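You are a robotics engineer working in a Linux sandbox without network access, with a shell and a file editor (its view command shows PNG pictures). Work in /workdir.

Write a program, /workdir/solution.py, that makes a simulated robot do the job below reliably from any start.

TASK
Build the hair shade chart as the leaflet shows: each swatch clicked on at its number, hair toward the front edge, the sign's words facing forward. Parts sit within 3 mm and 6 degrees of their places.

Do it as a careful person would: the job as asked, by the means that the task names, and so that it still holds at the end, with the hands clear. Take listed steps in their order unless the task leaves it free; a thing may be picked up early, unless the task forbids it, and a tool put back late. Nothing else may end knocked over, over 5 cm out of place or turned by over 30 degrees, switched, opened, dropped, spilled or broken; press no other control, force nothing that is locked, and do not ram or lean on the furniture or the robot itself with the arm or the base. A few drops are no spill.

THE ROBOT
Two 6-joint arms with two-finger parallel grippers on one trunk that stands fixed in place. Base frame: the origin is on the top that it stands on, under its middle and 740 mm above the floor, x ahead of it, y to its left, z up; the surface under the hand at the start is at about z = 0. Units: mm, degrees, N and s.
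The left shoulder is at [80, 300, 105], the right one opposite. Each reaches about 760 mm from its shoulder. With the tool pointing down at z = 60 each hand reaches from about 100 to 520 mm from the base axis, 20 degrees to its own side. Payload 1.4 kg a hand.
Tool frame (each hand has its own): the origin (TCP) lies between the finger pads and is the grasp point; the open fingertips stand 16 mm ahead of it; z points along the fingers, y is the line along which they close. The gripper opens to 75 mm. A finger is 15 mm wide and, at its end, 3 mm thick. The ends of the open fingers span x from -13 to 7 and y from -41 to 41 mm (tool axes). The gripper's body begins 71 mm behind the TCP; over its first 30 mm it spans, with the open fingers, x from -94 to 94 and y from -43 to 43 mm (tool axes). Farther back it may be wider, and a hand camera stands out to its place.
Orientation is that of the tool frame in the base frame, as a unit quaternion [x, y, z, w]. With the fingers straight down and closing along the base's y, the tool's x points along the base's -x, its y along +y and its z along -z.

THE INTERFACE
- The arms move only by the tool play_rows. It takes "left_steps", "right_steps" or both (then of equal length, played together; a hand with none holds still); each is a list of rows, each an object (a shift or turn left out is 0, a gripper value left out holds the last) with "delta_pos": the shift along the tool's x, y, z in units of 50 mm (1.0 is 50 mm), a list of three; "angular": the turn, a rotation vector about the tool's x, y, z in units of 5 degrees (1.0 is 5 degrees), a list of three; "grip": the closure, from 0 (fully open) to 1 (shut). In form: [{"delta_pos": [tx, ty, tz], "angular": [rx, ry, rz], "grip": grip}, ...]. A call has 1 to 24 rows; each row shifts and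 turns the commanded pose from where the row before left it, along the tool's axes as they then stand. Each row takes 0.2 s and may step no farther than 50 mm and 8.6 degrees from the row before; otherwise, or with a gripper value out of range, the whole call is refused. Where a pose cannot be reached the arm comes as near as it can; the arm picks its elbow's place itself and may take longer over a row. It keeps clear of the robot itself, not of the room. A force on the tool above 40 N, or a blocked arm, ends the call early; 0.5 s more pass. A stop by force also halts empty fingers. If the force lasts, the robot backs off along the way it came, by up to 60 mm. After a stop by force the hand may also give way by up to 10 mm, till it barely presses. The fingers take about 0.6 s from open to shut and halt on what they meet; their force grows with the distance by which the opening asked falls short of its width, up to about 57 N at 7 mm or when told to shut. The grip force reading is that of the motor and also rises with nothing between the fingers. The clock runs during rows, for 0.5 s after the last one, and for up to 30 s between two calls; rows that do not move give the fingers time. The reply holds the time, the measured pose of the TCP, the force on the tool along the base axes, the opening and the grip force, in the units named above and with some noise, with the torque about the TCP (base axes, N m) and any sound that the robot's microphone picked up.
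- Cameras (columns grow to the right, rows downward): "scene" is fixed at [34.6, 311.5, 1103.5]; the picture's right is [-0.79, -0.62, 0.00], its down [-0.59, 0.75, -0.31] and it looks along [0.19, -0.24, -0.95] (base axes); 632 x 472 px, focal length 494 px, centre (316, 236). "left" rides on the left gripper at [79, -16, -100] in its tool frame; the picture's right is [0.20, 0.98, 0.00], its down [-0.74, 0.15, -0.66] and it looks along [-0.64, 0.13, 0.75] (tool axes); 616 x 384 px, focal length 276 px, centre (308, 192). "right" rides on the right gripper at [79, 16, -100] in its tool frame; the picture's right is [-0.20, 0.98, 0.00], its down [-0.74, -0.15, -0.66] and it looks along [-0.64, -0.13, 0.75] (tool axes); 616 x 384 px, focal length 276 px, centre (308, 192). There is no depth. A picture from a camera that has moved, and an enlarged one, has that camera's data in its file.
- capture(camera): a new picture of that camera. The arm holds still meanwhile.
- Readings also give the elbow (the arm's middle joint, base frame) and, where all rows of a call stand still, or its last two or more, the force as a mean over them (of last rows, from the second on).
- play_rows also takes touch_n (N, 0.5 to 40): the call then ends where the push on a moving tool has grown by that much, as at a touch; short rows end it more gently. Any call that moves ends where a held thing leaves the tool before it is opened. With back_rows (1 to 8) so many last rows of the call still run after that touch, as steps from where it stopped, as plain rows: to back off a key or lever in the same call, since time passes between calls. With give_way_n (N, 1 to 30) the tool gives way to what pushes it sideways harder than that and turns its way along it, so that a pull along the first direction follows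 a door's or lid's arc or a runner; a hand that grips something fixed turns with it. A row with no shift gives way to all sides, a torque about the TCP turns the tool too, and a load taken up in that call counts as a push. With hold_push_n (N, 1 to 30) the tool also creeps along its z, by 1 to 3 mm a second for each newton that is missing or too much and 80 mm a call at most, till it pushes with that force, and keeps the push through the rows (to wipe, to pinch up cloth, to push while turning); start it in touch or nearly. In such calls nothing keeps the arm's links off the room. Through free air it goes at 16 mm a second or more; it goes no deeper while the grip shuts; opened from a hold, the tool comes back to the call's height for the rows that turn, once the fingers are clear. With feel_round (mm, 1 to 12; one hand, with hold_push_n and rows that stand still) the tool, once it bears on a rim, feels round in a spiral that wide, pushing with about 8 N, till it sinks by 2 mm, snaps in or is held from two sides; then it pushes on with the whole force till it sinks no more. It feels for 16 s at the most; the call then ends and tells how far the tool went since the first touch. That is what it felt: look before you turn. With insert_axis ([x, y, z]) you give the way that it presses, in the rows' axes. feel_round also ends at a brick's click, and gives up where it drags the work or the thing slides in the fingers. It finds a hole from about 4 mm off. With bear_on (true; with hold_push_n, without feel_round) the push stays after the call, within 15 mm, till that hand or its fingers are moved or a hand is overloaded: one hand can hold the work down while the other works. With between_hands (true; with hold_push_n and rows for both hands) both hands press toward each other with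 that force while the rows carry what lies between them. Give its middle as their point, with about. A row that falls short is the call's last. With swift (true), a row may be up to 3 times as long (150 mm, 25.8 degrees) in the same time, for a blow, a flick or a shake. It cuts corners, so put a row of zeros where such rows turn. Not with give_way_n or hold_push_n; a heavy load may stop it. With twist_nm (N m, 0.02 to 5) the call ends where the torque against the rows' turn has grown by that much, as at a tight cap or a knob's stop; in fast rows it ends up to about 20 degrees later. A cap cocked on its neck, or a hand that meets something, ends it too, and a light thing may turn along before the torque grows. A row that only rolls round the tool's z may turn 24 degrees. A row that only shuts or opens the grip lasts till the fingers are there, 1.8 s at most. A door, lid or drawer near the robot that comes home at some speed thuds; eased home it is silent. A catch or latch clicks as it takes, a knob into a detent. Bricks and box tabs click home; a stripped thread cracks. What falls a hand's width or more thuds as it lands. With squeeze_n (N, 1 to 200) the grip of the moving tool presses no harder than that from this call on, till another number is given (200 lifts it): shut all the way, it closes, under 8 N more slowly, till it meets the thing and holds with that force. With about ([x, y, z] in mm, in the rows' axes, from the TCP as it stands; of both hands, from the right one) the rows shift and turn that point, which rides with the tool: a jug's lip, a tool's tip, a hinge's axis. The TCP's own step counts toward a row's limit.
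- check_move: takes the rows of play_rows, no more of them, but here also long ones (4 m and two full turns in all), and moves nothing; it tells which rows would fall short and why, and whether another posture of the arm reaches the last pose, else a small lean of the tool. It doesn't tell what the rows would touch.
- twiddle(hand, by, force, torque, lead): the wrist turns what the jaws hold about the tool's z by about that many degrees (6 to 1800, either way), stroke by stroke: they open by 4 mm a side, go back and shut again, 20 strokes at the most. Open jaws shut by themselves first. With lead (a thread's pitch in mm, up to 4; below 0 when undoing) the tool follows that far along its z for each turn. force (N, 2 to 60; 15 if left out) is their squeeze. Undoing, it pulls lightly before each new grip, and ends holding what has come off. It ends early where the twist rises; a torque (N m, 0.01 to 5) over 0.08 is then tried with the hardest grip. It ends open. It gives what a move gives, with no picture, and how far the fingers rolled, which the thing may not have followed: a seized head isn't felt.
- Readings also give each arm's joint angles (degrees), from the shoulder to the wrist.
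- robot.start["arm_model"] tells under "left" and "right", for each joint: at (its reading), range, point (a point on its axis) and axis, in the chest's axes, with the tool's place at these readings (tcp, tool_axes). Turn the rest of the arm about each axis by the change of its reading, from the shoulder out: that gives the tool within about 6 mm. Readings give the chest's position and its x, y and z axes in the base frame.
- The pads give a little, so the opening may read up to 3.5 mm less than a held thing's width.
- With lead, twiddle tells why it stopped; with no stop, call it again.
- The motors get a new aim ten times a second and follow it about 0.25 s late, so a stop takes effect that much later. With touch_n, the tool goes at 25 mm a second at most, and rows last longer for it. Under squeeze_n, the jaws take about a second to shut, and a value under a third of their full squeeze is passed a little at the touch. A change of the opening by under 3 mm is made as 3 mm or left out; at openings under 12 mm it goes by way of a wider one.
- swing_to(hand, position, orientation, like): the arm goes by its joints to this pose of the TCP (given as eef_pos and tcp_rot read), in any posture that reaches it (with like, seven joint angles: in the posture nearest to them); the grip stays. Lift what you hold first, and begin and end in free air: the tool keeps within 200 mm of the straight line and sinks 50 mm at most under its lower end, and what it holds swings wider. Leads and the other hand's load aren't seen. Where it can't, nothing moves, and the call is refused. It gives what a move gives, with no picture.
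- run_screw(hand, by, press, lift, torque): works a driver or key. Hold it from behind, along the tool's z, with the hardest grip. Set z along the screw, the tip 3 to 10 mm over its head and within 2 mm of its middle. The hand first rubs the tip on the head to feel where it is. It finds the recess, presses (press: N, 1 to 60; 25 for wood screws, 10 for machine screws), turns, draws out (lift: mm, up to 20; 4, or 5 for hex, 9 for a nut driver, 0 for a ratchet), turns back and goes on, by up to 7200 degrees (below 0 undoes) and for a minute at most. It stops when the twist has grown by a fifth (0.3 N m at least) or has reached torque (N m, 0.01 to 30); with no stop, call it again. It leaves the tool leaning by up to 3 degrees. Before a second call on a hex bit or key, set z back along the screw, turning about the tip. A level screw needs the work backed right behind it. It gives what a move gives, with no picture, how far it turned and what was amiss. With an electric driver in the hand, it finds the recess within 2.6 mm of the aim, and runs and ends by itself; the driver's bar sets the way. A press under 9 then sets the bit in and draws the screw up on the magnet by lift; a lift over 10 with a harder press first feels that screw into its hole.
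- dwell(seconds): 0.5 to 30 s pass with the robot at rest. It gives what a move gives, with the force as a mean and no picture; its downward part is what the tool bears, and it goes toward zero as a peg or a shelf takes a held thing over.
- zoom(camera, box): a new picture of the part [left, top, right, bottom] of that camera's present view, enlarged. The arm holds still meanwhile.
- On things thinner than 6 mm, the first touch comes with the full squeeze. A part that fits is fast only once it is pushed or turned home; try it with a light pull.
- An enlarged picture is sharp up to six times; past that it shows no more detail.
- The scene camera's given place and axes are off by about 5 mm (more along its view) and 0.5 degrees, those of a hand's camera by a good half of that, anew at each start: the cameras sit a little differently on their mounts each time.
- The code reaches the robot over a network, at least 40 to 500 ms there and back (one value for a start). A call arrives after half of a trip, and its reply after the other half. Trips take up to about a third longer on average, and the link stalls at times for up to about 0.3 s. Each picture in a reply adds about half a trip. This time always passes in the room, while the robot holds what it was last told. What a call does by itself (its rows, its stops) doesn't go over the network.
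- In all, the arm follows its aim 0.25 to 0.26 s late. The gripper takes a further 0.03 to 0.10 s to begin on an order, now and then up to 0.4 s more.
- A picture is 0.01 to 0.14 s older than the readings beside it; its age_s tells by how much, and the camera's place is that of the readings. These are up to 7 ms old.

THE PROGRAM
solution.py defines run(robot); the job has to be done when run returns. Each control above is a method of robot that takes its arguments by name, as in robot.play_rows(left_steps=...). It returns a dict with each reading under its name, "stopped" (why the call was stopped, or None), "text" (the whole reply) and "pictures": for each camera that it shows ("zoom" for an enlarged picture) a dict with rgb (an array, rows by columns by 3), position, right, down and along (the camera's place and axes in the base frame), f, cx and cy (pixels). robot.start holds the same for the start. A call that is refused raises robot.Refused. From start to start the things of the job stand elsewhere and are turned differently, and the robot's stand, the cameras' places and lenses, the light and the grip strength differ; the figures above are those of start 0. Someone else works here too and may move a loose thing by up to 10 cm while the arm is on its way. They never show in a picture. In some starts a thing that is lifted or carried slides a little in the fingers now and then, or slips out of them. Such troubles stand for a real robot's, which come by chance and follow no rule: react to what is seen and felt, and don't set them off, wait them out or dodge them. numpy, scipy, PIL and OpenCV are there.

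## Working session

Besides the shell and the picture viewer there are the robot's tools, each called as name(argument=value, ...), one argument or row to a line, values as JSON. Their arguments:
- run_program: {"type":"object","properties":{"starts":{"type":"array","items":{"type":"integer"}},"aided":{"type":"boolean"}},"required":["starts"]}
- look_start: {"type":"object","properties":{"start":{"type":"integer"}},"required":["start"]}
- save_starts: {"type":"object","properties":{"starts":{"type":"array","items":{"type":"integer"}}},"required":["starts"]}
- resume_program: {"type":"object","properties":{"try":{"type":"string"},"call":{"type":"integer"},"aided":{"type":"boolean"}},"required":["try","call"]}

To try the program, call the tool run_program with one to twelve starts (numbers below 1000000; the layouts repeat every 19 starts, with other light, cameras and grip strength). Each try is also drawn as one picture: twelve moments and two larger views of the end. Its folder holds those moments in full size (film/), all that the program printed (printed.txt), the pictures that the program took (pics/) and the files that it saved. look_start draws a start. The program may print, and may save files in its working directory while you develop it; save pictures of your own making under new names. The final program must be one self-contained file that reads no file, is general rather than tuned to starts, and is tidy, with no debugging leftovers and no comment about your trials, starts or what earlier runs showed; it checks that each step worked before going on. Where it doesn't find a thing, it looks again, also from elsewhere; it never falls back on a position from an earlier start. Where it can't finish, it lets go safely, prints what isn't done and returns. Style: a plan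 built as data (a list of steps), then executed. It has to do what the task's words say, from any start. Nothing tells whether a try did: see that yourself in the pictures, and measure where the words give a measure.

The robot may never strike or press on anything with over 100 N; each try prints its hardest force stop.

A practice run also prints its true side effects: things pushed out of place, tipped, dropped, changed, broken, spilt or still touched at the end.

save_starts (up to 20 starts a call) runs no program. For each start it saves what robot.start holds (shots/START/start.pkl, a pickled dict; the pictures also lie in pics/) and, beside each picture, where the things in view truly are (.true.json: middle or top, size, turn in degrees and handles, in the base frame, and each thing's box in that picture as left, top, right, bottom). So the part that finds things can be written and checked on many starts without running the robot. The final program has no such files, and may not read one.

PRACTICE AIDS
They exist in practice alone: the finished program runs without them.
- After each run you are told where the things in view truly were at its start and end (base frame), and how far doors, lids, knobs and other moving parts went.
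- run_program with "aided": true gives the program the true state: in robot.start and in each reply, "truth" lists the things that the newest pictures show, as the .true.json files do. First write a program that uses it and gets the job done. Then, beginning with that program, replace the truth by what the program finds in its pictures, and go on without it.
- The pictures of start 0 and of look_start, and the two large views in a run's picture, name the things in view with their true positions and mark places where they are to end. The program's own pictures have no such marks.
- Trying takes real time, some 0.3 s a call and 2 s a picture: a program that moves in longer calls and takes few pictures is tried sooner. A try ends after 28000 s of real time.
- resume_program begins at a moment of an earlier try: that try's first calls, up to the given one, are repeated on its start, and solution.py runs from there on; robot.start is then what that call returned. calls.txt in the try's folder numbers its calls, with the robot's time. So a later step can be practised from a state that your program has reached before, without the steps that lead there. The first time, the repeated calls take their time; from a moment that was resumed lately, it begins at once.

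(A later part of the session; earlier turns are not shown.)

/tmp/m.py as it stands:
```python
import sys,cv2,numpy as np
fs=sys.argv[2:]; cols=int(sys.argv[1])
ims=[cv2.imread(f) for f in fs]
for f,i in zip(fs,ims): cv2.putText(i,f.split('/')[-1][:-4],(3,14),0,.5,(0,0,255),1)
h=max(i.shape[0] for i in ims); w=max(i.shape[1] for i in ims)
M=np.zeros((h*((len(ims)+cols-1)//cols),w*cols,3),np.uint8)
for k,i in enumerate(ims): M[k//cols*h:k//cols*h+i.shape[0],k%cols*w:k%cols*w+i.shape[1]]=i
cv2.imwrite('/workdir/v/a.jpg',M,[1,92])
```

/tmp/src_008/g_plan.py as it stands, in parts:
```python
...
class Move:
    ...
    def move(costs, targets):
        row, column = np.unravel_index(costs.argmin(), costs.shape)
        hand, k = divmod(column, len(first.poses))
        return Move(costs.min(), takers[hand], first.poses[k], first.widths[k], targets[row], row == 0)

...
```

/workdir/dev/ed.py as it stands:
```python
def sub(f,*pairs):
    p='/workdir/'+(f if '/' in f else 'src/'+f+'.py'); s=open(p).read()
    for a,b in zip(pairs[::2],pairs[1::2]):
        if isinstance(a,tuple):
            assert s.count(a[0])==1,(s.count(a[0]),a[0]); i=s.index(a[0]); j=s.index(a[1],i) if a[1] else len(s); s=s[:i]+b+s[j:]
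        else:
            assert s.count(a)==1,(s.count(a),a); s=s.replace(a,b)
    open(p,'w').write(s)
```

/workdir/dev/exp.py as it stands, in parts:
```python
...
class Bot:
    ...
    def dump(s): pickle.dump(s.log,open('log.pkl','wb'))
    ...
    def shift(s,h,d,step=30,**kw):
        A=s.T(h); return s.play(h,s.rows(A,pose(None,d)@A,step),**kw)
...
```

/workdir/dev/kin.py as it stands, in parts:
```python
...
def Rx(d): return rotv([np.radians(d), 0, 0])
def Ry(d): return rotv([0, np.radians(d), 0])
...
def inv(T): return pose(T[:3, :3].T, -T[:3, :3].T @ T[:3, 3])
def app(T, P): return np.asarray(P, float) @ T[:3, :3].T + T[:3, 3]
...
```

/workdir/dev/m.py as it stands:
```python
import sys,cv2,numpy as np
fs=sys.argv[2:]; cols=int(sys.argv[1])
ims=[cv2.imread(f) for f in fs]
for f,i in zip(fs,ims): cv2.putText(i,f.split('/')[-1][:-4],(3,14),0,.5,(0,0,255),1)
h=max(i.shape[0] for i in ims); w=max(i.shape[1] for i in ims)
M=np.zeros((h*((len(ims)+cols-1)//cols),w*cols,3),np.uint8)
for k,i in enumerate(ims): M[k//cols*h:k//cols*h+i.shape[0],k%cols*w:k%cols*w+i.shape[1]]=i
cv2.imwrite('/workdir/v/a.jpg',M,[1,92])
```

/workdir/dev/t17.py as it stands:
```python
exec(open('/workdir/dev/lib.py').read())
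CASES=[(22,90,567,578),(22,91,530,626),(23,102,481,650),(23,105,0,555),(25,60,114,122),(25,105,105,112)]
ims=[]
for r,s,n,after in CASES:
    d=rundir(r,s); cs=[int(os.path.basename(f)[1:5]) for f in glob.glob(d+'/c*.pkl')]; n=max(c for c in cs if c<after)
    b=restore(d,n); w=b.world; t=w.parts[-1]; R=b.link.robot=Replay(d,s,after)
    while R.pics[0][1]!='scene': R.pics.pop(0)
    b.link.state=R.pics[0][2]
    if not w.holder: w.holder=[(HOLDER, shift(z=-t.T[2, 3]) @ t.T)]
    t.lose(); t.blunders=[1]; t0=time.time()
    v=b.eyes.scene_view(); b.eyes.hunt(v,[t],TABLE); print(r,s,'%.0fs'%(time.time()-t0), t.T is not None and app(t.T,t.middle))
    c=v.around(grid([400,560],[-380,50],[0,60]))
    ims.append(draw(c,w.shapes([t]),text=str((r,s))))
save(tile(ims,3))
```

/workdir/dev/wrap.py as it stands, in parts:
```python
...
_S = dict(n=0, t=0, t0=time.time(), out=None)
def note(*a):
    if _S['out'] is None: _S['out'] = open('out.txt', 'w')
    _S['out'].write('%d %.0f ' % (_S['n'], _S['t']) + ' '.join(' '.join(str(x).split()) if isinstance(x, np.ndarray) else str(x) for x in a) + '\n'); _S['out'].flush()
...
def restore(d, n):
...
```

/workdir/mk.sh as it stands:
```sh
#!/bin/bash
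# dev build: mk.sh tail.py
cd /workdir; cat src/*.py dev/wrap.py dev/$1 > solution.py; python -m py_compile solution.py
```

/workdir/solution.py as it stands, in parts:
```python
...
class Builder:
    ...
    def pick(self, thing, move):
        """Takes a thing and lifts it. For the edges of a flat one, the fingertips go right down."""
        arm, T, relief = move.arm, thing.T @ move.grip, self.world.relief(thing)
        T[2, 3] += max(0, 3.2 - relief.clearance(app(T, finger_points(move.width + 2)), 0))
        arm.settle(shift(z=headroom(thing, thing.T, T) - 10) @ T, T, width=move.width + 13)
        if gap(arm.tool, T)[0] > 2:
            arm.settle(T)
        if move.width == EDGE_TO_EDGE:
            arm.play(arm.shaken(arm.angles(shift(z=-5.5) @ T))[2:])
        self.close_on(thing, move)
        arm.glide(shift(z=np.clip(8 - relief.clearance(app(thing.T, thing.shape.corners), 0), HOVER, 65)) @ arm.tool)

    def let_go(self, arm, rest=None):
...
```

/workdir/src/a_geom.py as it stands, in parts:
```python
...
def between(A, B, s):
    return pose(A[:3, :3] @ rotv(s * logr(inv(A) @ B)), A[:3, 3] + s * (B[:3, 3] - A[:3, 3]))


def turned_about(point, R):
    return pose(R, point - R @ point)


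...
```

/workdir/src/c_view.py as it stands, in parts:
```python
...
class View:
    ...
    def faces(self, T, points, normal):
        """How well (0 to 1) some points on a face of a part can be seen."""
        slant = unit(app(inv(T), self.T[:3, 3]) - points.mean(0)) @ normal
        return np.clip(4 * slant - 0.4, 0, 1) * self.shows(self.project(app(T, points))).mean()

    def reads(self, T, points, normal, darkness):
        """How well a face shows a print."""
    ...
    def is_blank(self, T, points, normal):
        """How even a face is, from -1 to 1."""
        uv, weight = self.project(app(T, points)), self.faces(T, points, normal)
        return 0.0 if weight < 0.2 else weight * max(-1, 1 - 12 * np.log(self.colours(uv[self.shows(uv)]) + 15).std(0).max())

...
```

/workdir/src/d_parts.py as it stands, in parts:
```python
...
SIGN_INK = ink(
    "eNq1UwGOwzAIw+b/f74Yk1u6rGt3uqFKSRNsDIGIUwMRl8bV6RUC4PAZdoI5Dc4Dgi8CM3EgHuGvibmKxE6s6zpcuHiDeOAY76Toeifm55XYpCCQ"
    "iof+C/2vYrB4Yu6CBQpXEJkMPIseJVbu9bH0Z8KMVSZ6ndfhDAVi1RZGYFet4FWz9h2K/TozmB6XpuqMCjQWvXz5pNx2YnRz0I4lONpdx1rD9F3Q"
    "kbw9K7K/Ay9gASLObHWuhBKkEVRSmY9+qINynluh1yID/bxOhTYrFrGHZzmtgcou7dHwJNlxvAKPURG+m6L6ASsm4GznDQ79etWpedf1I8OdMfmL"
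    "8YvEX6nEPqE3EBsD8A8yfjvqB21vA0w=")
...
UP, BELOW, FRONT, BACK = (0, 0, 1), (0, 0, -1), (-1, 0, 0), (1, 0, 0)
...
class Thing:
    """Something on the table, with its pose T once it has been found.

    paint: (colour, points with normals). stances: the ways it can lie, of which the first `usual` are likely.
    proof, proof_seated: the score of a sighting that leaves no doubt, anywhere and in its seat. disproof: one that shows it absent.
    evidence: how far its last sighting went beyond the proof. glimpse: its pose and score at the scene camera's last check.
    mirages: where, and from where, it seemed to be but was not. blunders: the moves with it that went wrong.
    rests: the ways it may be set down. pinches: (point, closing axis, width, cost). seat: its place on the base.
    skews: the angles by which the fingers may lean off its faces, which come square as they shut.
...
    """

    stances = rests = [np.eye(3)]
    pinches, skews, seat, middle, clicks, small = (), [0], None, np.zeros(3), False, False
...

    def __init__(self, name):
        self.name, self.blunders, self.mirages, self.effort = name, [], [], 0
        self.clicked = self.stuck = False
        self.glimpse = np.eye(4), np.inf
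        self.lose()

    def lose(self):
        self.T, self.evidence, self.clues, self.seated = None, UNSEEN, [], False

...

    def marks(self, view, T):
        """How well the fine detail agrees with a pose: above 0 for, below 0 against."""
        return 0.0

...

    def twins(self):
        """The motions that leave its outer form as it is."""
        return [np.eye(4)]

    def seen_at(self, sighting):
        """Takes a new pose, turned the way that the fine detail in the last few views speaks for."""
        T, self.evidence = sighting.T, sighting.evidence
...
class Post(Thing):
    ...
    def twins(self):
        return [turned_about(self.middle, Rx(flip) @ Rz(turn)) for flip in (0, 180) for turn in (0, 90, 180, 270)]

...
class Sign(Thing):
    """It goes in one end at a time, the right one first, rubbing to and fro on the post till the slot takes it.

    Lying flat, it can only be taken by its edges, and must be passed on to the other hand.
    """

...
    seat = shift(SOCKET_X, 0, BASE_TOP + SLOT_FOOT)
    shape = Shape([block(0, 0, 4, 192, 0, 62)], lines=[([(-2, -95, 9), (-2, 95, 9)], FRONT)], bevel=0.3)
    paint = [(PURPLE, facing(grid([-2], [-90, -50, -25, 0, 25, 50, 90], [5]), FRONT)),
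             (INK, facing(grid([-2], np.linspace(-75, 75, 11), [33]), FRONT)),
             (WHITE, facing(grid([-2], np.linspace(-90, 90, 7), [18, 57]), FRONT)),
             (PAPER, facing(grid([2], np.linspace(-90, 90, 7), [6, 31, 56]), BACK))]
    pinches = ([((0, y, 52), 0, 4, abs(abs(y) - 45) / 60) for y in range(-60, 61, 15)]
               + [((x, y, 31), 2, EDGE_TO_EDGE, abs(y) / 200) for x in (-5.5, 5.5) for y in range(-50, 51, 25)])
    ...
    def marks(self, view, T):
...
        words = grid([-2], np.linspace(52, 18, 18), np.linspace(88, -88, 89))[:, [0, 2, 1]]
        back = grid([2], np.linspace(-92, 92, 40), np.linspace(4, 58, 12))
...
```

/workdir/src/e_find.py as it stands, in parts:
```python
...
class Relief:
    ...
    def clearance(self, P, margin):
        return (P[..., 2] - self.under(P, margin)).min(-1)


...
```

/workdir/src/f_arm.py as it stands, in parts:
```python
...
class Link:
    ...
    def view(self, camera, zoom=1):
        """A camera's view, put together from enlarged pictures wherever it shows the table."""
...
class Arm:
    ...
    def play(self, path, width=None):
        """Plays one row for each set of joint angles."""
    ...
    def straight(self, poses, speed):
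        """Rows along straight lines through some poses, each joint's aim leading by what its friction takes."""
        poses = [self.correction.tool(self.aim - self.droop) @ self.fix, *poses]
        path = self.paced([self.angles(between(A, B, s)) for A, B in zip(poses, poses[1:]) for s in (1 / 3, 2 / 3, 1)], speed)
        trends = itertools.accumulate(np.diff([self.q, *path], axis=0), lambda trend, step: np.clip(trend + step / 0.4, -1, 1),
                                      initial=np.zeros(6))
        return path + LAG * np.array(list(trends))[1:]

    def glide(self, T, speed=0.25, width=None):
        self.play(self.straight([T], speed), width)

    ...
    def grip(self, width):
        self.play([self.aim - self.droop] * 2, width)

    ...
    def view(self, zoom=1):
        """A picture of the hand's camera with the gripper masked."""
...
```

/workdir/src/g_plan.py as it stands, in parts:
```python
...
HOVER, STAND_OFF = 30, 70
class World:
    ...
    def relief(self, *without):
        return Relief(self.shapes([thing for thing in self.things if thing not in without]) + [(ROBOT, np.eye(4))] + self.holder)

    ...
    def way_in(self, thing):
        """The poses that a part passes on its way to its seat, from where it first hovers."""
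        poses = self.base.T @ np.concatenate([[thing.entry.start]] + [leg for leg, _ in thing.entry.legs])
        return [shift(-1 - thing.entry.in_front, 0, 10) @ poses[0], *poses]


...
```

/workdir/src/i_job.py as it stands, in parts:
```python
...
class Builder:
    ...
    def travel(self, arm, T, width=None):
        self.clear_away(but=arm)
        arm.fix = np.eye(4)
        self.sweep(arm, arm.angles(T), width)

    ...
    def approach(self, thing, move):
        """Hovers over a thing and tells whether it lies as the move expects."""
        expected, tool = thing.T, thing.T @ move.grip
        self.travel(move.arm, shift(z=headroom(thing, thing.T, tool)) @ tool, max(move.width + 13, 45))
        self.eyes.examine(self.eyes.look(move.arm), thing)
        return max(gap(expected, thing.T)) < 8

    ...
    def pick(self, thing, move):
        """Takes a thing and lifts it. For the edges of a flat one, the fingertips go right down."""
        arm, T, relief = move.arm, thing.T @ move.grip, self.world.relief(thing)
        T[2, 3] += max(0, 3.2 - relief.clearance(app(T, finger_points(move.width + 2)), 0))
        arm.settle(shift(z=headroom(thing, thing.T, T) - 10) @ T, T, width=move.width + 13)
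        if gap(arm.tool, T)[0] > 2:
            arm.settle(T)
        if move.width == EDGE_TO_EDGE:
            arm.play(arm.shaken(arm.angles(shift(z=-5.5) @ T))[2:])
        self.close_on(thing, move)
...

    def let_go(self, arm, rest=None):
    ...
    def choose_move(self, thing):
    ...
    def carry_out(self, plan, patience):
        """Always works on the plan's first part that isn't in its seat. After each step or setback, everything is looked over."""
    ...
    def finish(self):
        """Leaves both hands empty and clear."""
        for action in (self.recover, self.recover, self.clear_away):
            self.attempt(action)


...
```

View /workdir/v/a.png

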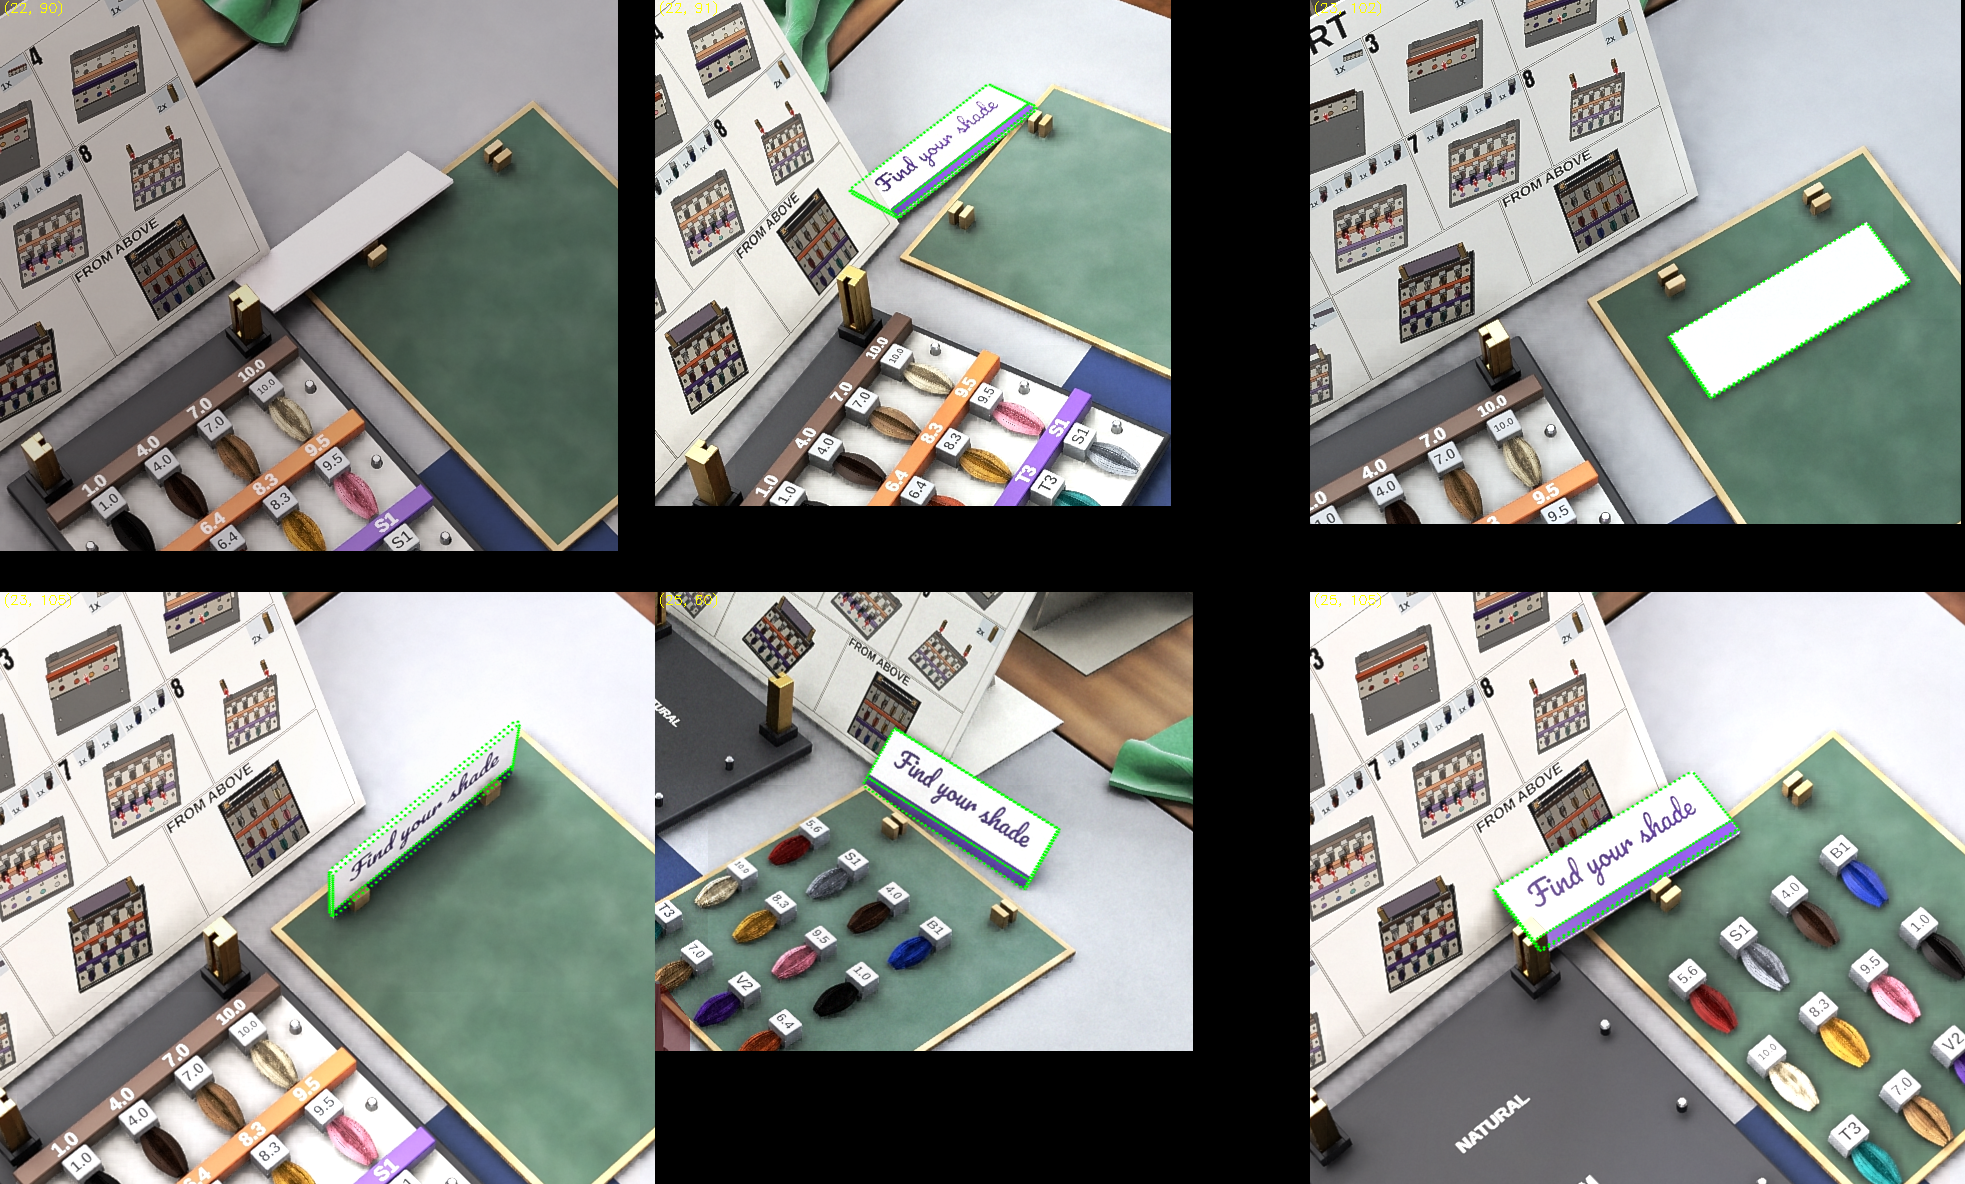

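```bash
cd /workdir && cat > /tmp/e.py <<'EOF'
exec(open('/workdir/dev/ed.py').read())
sub('d_parts','''    def marks(self, view, T):
        words =''','''    def twins(self):
        return [np.eye(4), turned_about(self.middle, Rx(180))]

    def marks(self, view, T):
        """Where only its blank back shows, it has more likely tipped over than spun round."""
        words =''',
'''2 * view.reads(T, words, FRONT, SIGN_INK) + 0.8 * view.is_blank(T, back, BACK)''','''2.6 * view.reads(T, words, FRONT, SIGN_INK) + (1.1 + 0.1 * T[1, 1]) * view.is_blank(T, back, BACK)''',
'''    proof, disproof, grip_step, rest_fee, beside_holder = 1.4, 0.8, 3.75, 5, None''','''    proof, disproof, grip_step, rest_fee, berth, beside_holder = 1.4, 0.8, 3.75, 5, 80, None''',
'''    swivel, usual, proof, proof_seated, disproof, grip_step, rest_fee = 180, 1, 1.1, 0.95, 1, 7.5, 1''',
'''    swivel, usual, proof, proof_seated, disproof = 180, 1, 1.1, 0.95, 1
    grip_step, rest_fee, berth = 7.5, 1, 0''',
'''which come square as they shut.
''','''which come square as they shut.
    berth: how far it is drawn away from the leaflet when it is lifted.
''')
sub('i_job','''        arm.glide(shift(z=np.clip(8 - relief.clearance(app(thing.T, thing.shape.corners), 0), HOVER, 65)) @ arm.tool)
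''','''        lifted = shift(z=np.clip(8 - relief.clearance(app(thing.T, thing.shape.corners), 0), HOVER, 65)) @ arm.tool
        arm.play(arm.straight([lifted, shift(-thing.berth * move.final) @ lifted], 0.25))
''')
EOF
python /tmp/e.py; python dev/t17.py; grep -l restore dev/x*.py; cat dev/x3.py | head -30; sed -n '478,484p;644,654p' runs/023_start102/calls.txt | cut -c1-150
```

```text
  hunt sign [ 472.29 -211.45   27.59] 178 114 [ 0.49  0.67  0.48 -0.25]
22 90 10s [ 500.57 -212.07   14.89]
  hunt sign [ 516.33 -282.29    7.88] -10 95 [0.54 0.47 1.02 0.02]
22 91 10s [ 546.76 -287.43    4.94]
  hunt sign [ 418.13 -251.07    8.  ] 0 90 [0.47 0.72 1.16 0.28]
23 102 5s [ 387.13 -251.19    8.  ]
  hunt sign [ 467.99 -244.9    14.  ] 1 0 [0.72 0.54 1.38 0.55]
23 105 2s [ 467.99 -244.9    45.  ]
  hunt sign [ 500.39 -191.03    1.15] 7 35 [0.65 0.5  1.56 0.28]
25 60 5s [ 518.06 -189.02   26.54]
  hunt sign [ 488.17 -168.61    5.02] -1 86 [0.55 0.6  1.5  0.25]
25 105 12s [ 518.94 -171.55    7.42]
dev/x2.py
def run(robot):
    _S['robot']=robot
    try:
        plan=make_plan(); b=Builder(robot,[p for s in plan for p in s.parts]); b.plan=plan
        globals()['stitch']=lambda whole,tiles,scale: whole
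        b.eyes.survey=b.eyes.scene_view; b.survey()
        for arm, q in itertools.product(reversed(b.arms), LOOKOUTS):
            b.clear_away(but=arm); b.sweep(arm, q, 75); arm.view(zoom=1.875)
    except Exception: note(traceback.format_exc())
    raise SystemError
478 980.4 s zoom
479 980.6 s zoom
480 987.3 s play_rows
481 991.1 s play_rows
482 992.1 s swing_to
483 996.5 s play_rows
484 996.6 s capture
644 1298.6 s capture
645 1302.7 s play_rows
646 1303.5 s swing_to
647 1304.3 s swing_to
648 1305.3 s play_rows
649 1306.5 s play_rows
650 1310.1 s play_rows
651 1311.9 s play_rows
652 1313.1 s play_rows
653 1314.7 s play_rows
654 1317.4 s play_rows
```

```bash
cd /workdir && cat dev/x2.py; ls runs/023_start102/c*.pkl | tail -12 | tr '\n' ' '; sed -n '668,673p' runs/023_start102/calls.txt; awk '$1>=668 && $1<=670' runs/023_start102/out.txt | cut -c1-120
```

```text
def run(robot):
    _S['robot']=robot; _S['n']=120
    try:
        b=restore('/workdir/runs/008_start3',120); b.link.state=robot.start
        arm,R=b.arms; thing=arm.held; seat=b.world.seat(thing)
        for p in b.world.parts:
            if p.seated: p.T=b.world.seat(p)
        # swing test
        r=b.link.call('check_move',right_steps=[{'delta_pos':[0,0,-0.2]},{'delta_pos':[-30,0,0]}]); note(r['text'])
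        R.play(R.paced([REST+(3,2,-2,3,3,3)],1)); R.aim=REST+R.droop
        T=R.chain.fk(R.aim)
        r=b.link.call('swing_to',hand='right',position=list(T[:3,3]),orientation=list(Rotation.from_matrix(T[:3,:3]).as_quat()),like=list(np.insert(R.aim,2,0)))
        note('swing',R.aim-R.q, r['text'][:80], r['text'][-200:])
        R.play(R.shaken(REST)); note('shaken',R.aim-R.q)
        q=np.array([-80,20,60,70,90,60.]); R.play([*R.paced([q],1)]); note('far',R.aim-R.q); R.play(R.shaken(q)); note('far shaken',R.aim-R.q)
        def miss(): return to_twist(inv(seat) @ arm.tool @ arm.hold)
        def over(x,y,h): return seat @ shift(x,y,h) @ inv(arm.hold)
        b.travel(arm, over(0,0,19)); b.eyes.in_hand(b.eyes.look(arm,b.world.chart()),arm); note('miss',miss())
        for x,y in ((0,1.3),(0,-1.3),(0,2.2),(0,-2.2),(0,3.2),(-1.3,0),(-2.2,0),(-3.2,0),(0,0)):
            arm.settle(over(x,y,11),0.5); b.eyes.look(arm,b.world.chart()); note('TRY',x,y,miss())
            m=miss(); arm.glide(over(x,y,-1),0.1); note('  down',miss(),arm.reading('wrist_force'))
            if x or y: arm.glide(over(x,y,12),0.2)
        b.eyes.look(arm,b.world.chart()); note('  seen',miss())
        b.let_go(arm); b.eyes.lying(b.eyes.look(arm,b.world.chart()),thing); note('RESULT',to_twist(inv(seat)@thing.T))
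        tip=lambda h: pose(over(0,0,0)[:3,:3],app(seat,(0,0,17+h)))@shift(-1,0,-16)
        arm.grip(0); arm.settle(tip(4),1,2); arm.glide(tip(-2),0.1); note('touch',to_twist(inv(tip(0))@arm.tool),arm.reading('wrist_force'),arm.width)
        for force in (10,14,18,22,28):
            q=arm.angles(tip(-1))+arm.push(np.array([0,0,-force]),app(arm.tool,(1,0,16)))
            arm.play(arm.paced([q],0.3)); note('press',force,to_twist(inv(tip(0))@arm.tool),arm.reading('wrist_force'),arm.reading('wrist_torque'))
        snap('press',arm.view(),b.world.shapes())
        arm.play(arm.paced([arm.angles(tip(0)),arm.angles(tip(15))],0.3)); arm.grip(45)
        b.eyes.lying(b.eyes.look(arm,b.world.chart()),thing); note('RESULT',to_twist(inv(seat)@thing.T))
    except Exception: note(traceback.format_exc())
runs/023_start102/c0436.pkl runs/023_start102/c0439.pkl runs/023_start102/c0450.pkl runs/023_start102/c0481.pkl runs/023_start102/c0653.pkl runs/023_start102/c0672.pkl runs/023_start102/c0690.pkl runs/023_start102/c0724.pkl runs/023_start102/c0726.pkl runs/023_start102/c0744.pkl runs/023_start102/c0762.pkl runs/023_start102/c0796.pkl 668 1330.2 s zoom
669 1341.5 s play_rows
670 1345.3 s play_rows
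671 1353.1 s swing_to
672 1353.9 s swing_to
673 1356.6 s play_rows
668 1329   chart [-0.01 -0.05 0. -0. -0. -0.04] 0.66 3037
668 1329   confirm natural strip [ 0.21 0.05 0. -0. 0. -0.05] [0.26 0.7 0. ]
668 1329   confirm warm strip [-0.01 0.13 0. -0. 0. 0.12] [0.34 0.8 0. ]
668 1329   confirm fashion strip [-1. -0.17 0. -0. 0. -0.14] [0.42 0.66 0. ]
668 1329   confirm swatch 1.0 [ 0.47 0.36 0. -0. 0. 0.31] [0.75 0.95 0.6 ]
668 1329   confirm swatch 4.0 [ 0.44 0.36 0. -0. 0. -0.56] [0.8 0.94 0.65]
668 1329   confirm swatch 7.0 [ 0.47 0.26 0. 0. -0. -1.49] [0.82 0.83 0.66]
668 1329   confirm swatch 10.0 [ 0.45 0.11 0. 0. -0. -0.1 ] [0.71 0.84 0.66]
668 1329   confirm swatch 5.6 [-0.26 0.43 -0. -0. 0. 0. ] [0.86 0.92 0.61]
668 1329   confirm swatch 6.4 [-0.17 0.22 -0. -0. 0. 0.18] [0.83 0.88 0.5 ]
668 1329   confirm swatch 8.3 [ 0.02 0.43 0. -0. 0. -0.21] [0.85 0.86 0.66]
668 1329   confirm swatch 9.5 [ 0.15 0.24 0. -0. 0. -0.68] [0.82 0.83 0.63]
668 1329   confirm swatch V2 [-0.61 0.01 -0. -0. 0. 0.39] [0.84 0.94 0.52]
668 1329   confirm swatch B1 [-0.78 -0.08 -0. -0. 0. -0.91] [0.8 0.91 0.57]
668 1329   confirm swatch T3 [-0.85 -0.09 -0. -0. -0. -0.13] [0.85 0.86 0.63]
668 1329   confirm swatch S1 [-1. -0.19 -0. -0. -0. 0.1 ] [0.77 0.81 0.66]
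668 1329   confirm left post [ 0.66 0.45 0. -0. 0. 1.53] [0.11 0.69 0.35]
668 1329   confirm right post [ 0.29 -0.67 -0. -0. 0. 0.45] [0.33 0.67 0.42]
668 1329   confirm left tray [-0.11 -0.01 -0. -0. 0. 0.01] [0.79 0.82 0. ]
668 1329   confirm right tray [ 0.16 0. 0. -0. 0. -0.01] [0.71 0.78 0. ]
668 1329   confirm sign [-4.21 -0.49 -0. -0. -0. 0.4 ] [ 0.01 0.28 -0.34]
668 1329   hunt sign [415.52 49.96 40.16] -1 91 [0.44 0.86 0. 0.1 ]
670 1345 SETBACK no hand can take it
```

```bash
cd /workdir && cat > dev/x8.py <<'EOF'
def run(robot):
    _S['robot']=robot; _S['n']=653
    try:
        b=restore('/workdir/runs/023_start102',653); b.link.state=robot.start; w=b.world
        robot.start=pickle.load(open('/workdir/runs/023_start102/start.pkl','rb')); pickle.dump(robot.start,open('start.pkl','wb'))
        sign=w.parts[-1]; rng=np.random.default_rng(1); home=shift(z=6)@w.holder[0][1]; sign.beside_holder=home@shift(-34); sign.lose()
        for cycle in range(5):
            b.stale=True; sign.effort=0
            b.carry_out(b.plan,8)
            note('CYCLE',cycle,sign.seated)
            if not sign.seated or cycle==4: break
            m=b.choose_move(sign); b.approach(sign,m); b.pick(sign,m); sign.seated=False; arm=m.arm
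            s=rng.uniform(0.0,0.7); T=between(shift(-80,0,30)@home,w.way_in(sign)[0],s); T=shift(z=15)@T@turned_about(np.zeros(3),Ry(5*(-1)**cycle))
            b.travel(arm,T@inv(arm.hold)); arm.grip(20); note('DROPPED',cycle,s,T[:3,3],T[:3,2])
            sign.blunders[:]=[m]; b.upset=True
        b.finish()
    except Exception: note(traceback.format_exc())
    raise SystemError
EOF
./mk.sh x8.py
```

```text
(no output)
```

resume_program(
  try="023_start102",
  call=653,
)

```text
start 102: the program crashed; ended at 1473 s after 69 calls; force stops 0; side effects: none; picture: runs/026_start102/film.png
truly, at the start (base frame, mm): chart base middle [348.0, 92.0, 15.0], turned -91.0 degrees; sign post middle [331.0, -414.0, 9.0], turned -77.0 degrees; sign post middle [314.0, -337.0, 41.0], turned 12.0 degrees; chart sign middle [470.0, -240.0, 37.0], turned -90.0 degrees; fashion shade strip middle [335.0, 380.0, 16.0], turned -90.0 degrees; natural shade strip middle [227.0, 380.0, 16.0], turned -90.0 degrees; warm shade strip middle [443.0, 380.0, 16.0], turned -90.0 degrees; hair swatch middle [299.0, -291.0, 14.0], turned -90.0 degrees; hair swatch middle [385.0, -238.0, 14.0], turned -90.0 degrees; hair swatch middle [213.0, -185.0, 14.0], turned -90.0 degrees; hair swatch middle [299.0, -132.0, 14.0], turned -90.0 degrees; hair swatch middle [379.0, -129.0, 14.0], turned -2.0 degrees; hair swatch middle [221.0, -302.0, 14.0], turned 12.0 degrees; hair swatch middle [299.0, -185.0, 14.0], turned -90.0 degrees; hair swatch middle [287.0, -230.0, 14.0], turned -104.0 degrees; hair swatch middle [213.0, -238.0, 14.0], turned -90.0 degrees
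truly, at the end (base frame, mm): chart base middle [348.0, 92.0, 15.0], turned -91.0 degrees; sign post middle [474.0, -11.0, 51.0], turned 89.0 degrees; sign post middle [478.0, 189.0, 51.0], turned -91.0 degrees; chart sign middle [476.0, 88.0, 63.0], turned -91.0 degrees; fashion shade strip middle [243.0, 93.0, 26.0], turned -91.0 degrees; natural shade strip middle [413.0, 91.0, 26.0], turned -91.0 degrees; warm shade strip middle [328.0, 92.0, 26.0], turned -91.0 degrees; hair swatch middle [407.0, 169.0, 29.0], turned -91.0 degrees; hair swatch middle [406.0, 117.0, 29.0], turned -92.0 degrees; hair swatch middle [405.0, 65.0, 29.0], turned -93.0 degrees; hair swatch middle [404.0, 13.0, 29.0], turned -92.0 degrees; hair swatch middle [322.0, 170.0, 29.0], turned -91.0 degrees; hair swatch middle [321.0, 118.0, 29.0], turned -90.0 degrees; hair swatch middle [320.0, 66.0, 29.0], turned -91.0 degrees; hair swatch middle [320.0, 15.0, 29.0], turned -92.0 degrees; hair swatch middle [238.0, 171.0, 29.0], turned -90.0 degrees
Traceback (most recent call last):
  File "solution.py", line 2127, in run
    raise SystemError
SystemError
```

```bash
cd /workdir; grep -v 'confirm \(swatch\|left\|right\|nat\|warm\|fash\)' runs/026_start102/out.txt | cut -c1-220; python dev/m.py 3 $(ls runs/026_start102/s*_{lying,held}.jpg | sort)
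```

```text
668 1329   chart [-0. -0.05 0. -0. -0. -0.05] 0.66 3037
668 1329   hunt sign [ 356.13 -251.32 8. ] -180 90 [0.47 0.72 1.16 0.28]
670 1346 == CHECKPOINT sign real 2438 cpu 11 rss 366
670 1346  move right 1.59 False  [ 320.34 -131.94 123.14] -44 73 grip [-0.95 0.32 0. ] [ 5.5 -25. 31. ]
673 1370   look right False [-1.42 -1.74 1.16 -0.35 -0.05 -0.3 ] sigma [1.47 1.47 1.38 0.37 0.37 0.36] 0.64 2013
673 1370   lying sign [ 0. 0.43 0. 0.07 -0.08 -0.02] [0.48 0.98 0.71]
674 1374    settle [-0.62 0.38 0.25 -0.09 -0.12 0.18] [-0.05 -0.03 0.03 -0.07 0.13 -0.21] [0. 0. 0. 0. 0. 0.]
676 1378   width 60.8
679 1382   look right False [-0.74 1.96 1.14 -0.29 -0.1 -0.21] sigma [1.62 1.57 1.45 0.39 0.39 0.38] 0.62 1686
679 1382   in hand sign [ 1.16 -0.11 0.01 -0.04 -0.18 0.03] [ 0.51 0.93 -0.08]
682 1387   look left False [ 0.86 0.56 0.95 -0.23 -0.89 0.47] sigma [2.76 2.8 2.23 0.56 0.57 0.59] 0.67 1485
682 1387   lying sign [ 0.9 1.35 0.59 -0.4 0.84 -0.09] [0.44 0.92 0. ]
683 1391    settle [ 0.2 -0.11 -0.34 -0.06 -0.02 0.08] [-0.03 0.14 0.02 -0.22 -0.06 0.09] [0. 0. 0. 0. 0. 0.]
684 1391   look left False [-0.22 0.19 0.56 0.15 -0.41 0.27] sigma [1.51 1.51 1.4 0.36 0.36 0.37] 0.68 1164
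684 1391   lying sign [ 1.28 -0.01 -0.24 -0.33 0.19 -0.46] [0.46 0.73 0. ]
685 1395    settle [ 1.04 1.76 -0.37 -0.26 0.15 -0.19] [-0.06 0.06 -0.23 -0.12 0.05 -0.09] [-0.01 0.05 0.01 -0.08 -0.02 0.03]
686 1396   width 2.7
691 1408   look left True [-0.3 -0.46 0.09 -0.18 0.38 -0.53] sigma [2.01 1.9 1.75 0.44 0.45 0.43] 0.76 1759
691 1408   in hand sign [ 0.1 0.24 -0.08 0.14 -0.03 0.03] [0.42 0.93 0. ]
692 1412    settle [-0.94 0.28 0.29 -0.06 -0.43 0.02] [-0.04 -0.03 0.08 -0.16 -0.42 0.02] [-0.03 0.07 -0.07 -0.12 -0. 0. ]
693 1412   look left True [ 1.5 0.27 0.69 -0.11 -0.12 0.03] sigma [1.41 1.32 1.39 0.35 0.36 0.34] 0.76 1761
693 1412   in hand sign [ 0.09 0.31 -0.06 0.19 -0.08 0.02] [0.42 0.93 0. ]
693 1412   aim [[ 0.52 2.96 -1.36] [-0.06 2.87 -0.61]]
694 1414    settle [-1.19 -0.78 0.86 -0.16 -0.08 -0.06] [ 0.1 -0.35 0.3 -0.17 -0.05 0.12] [-0.04 0.06 -0.04 -0.17 -0.23 0.01]
694 1414   aim [[ 0.54 0.87 -1.44] [ 0.64 0.83 -1.17]]
698 1436   DOWN [[-0.7 1.6 29.02] [-0.82 1.59 30.32]] [-0.4 -0.6 0.3]
700 1442   DOWN [[-0.14 -0.24 0.87] [ 0.17 -0.25 -0.75]] [-0.5 0.4 0.8]
703 1445   look left True [-0.56 -0.04 -0.77 0.04 0. -0.22] sigma [1.43 1.35 1.37 0.35 0.35 0.34] 0.77 1766
703 1445   lying sign [-0.26 0.01 -0.05 -0.05 -0.41 -0.2 ] [0.43 0.92 0. ]
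703 1445   RESULT sign [-0.04 -0.02 -0.05 -0.04 -0.41 -0.2 ]
717 1458   chart [ 0.16 -0. 0. -0. -0. 0.01] 0.66 3064
717 1458   confirm sign [ 0.66 -1.36 -0. -0. -0. -0.12] [0.59 0.75 1.43]
719 1469 CYCLE 0 True
719 1469 == CHECKPOINT sign real 2687 cpu 37 rss 444
719 1469  move left 1.27 True  [464.02 77.82 32. ] -1 0 grip [ 0. -0.5 -0.87] [ 0. 45. 52.]
722 1473   look left False [0.17 1.06 0.94 0.03 0.27 0.01] sigma [1.2 1.13 1.19 0.3 0.31 0.29] 0.71 2172
722 1473   lying sign [-0.14 -1.86 -0.13 -0.11 -0.29 -0.28] [0.44 0.95 0. ]
722 1473 Traceback (most recent call last):
  File "solution.py", line 2121, in run
    m=b.choose_move(sign); b.approach(sign,m); b.pick(sign,m); sign.seated=False; arm=m.arm
                           ~~~~~~~~~~^^^^^^^^
  File "solution.py", line 1814, in approach
    self.eyes.examine(self.eyes.look(move.arm), thing)
    ~~~~~~~~~~~~~~~~~^^^^^^^^^^^^^^^^^^^^^^^^^^^^^^^^^
  File "solution.py", line 1696, in examine
    likest = max(kin, key=lambda part: sum(seen.looks_like(part)) + 0.15 * (part is thing))
ValueError: max() iterable argument is empty
```

View /workdir/v/a.jpg

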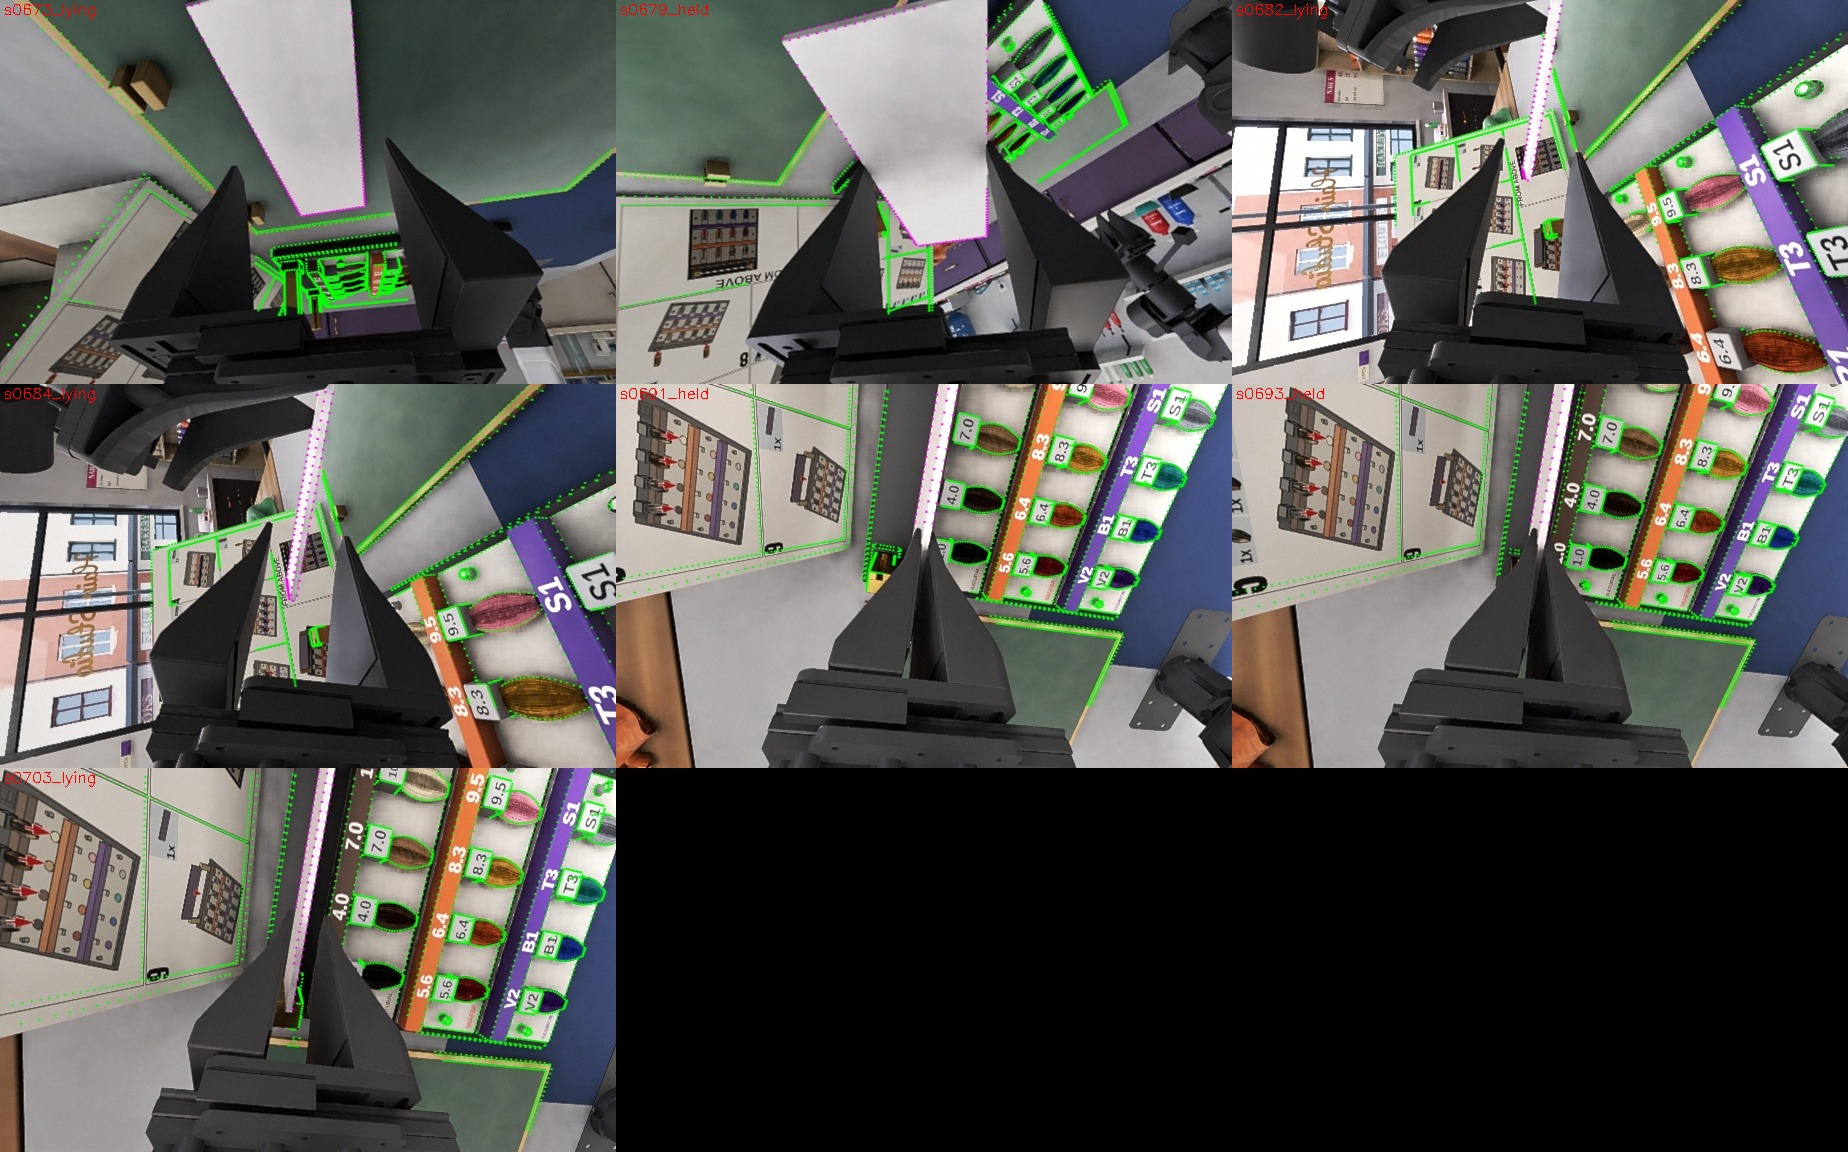

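```bash
cd /workdir && cat > /tmp/e.py <<'EOF'
exec(open('/workdir/dev/ed.py').read())
sub('d_parts','''        return 2.6 * view.reads(T, words, FRONT, SIGN_INK) + (1.1 + 0.1 * T[1, 1]) * view.is_blank(T, back, BACK)''',
'''        unspun = T[1, 1] * view.faces(T, back, BACK)
        return 2.6 * view.reads(T, words, FRONT, SIGN_INK) + 1.1 * view.is_blank(T, back, BACK) + 0.1 * unspun''')
sub('dev/x8.py','m=b.choose_move(sign); b.approach','sign.seated=False; m=b.choose_move(sign); b.approach','range(5)','range(7)','cycle==4','cycle==6')
EOF
python /tmp/e.py; ./mk.sh x8.py; rm -rf keep/src_026; cp -r src keep/src_026
```

```text
(no output)
```

resume_program(
  try="023_start102",
  call=653,
)

```text
start 102: the program crashed; ended at 3956 s after 1051 calls; force stops 0; side effects: none; picture: runs/027_start102/film.png
truly, at the start (base frame, mm): chart base middle [348.0, 92.0, 15.0], turned -91.0 degrees; sign post middle [331.0, -414.0, 9.0], turned -77.0 degrees; sign post middle [314.0, -337.0, 41.0], turned 12.0 degrees; chart sign middle [470.0, -240.0, 37.0], turned -90.0 degrees; fashion shade strip middle [335.0, 380.0, 16.0], turned -90.0 degrees; natural shade strip middle [227.0, 380.0, 16.0], turned -90.0 degrees; warm shade strip middle [443.0, 380.0, 16.0], turned -90.0 degrees; hair swatch middle [299.0, -291.0, 14.0], turned -90.0 degrees; hair swatch middle [385.0, -238.0, 14.0], turned -90.0 degrees; hair swatch middle [213.0, -185.0, 14.0], turned -90.0 degrees; hair swatch middle [299.0, -132.0, 14.0], turned -90.0 degrees; hair swatch middle [379.0, -129.0, 14.0], turned -2.0 degrees; hair swatch middle [221.0, -302.0, 14.0], turned 12.0 degrees; hair swatch middle [299.0, -185.0, 14.0], turned -90.0 degrees; hair swatch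 middle [287.0, -230.0, 14.0], turned -104.0 degrees; hair swatch middle [213.0, -238.0, 14.0], turned -90.0 degrees
truly, at the end (base frame, mm): chart base middle [348.0, 92.0, 15.0], turned -91.0 degrees; sign post middle [474.0, -11.0, 51.0], turned 89.0 degrees; sign post middle [478.0, 189.0, 51.0], turned -91.0 degrees; chart sign middle [476.0, 89.0, 63.0], turned -91.0 degrees; fashion shade strip middle [243.0, 93.0, 26.0], turned -91.0 degrees; natural shade strip middle [413.0, 91.0, 26.0], turned -91.0 degrees; warm shade strip middle [328.0, 92.0, 26.0], turned -91.0 degrees; hair swatch middle [407.0, 169.0, 29.0], turned -91.0 degrees; hair swatch middle [406.0, 117.0, 29.0], turned -92.0 degrees; hair swatch middle [405.0, 65.0, 29.0], turned -93.0 degrees; hair swatch middle [404.0, 13.0, 29.0], turned -92.0 degrees; hair swatch middle [322.0, 170.0, 29.0], turned -91.0 degrees; hair swatch middle [321.0, 118.0, 29.0], turned -90.0 degrees; hair swatch middle [320.0, 66.0, 29.0], turned -91.0 degrees; hair swatch middle [319.0, 15.0, 29.0], turned -92.0 degrees; hair swatch middle [238.0, 171.0, 29.0], turned -90.0 degrees
Setback: it does not go in
Setback: it is not where it seemed to be
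Setback: it is not to be seen
Setback: it is not to be seen
Setback: it is not to be seen
Setback: it is not to be seen
Setback: it is not to be seen
Setback: no hand can take it
Traceback (most recent call last):
  File "solution.py", line 2128, in run
    raise SystemError
SystemError
```

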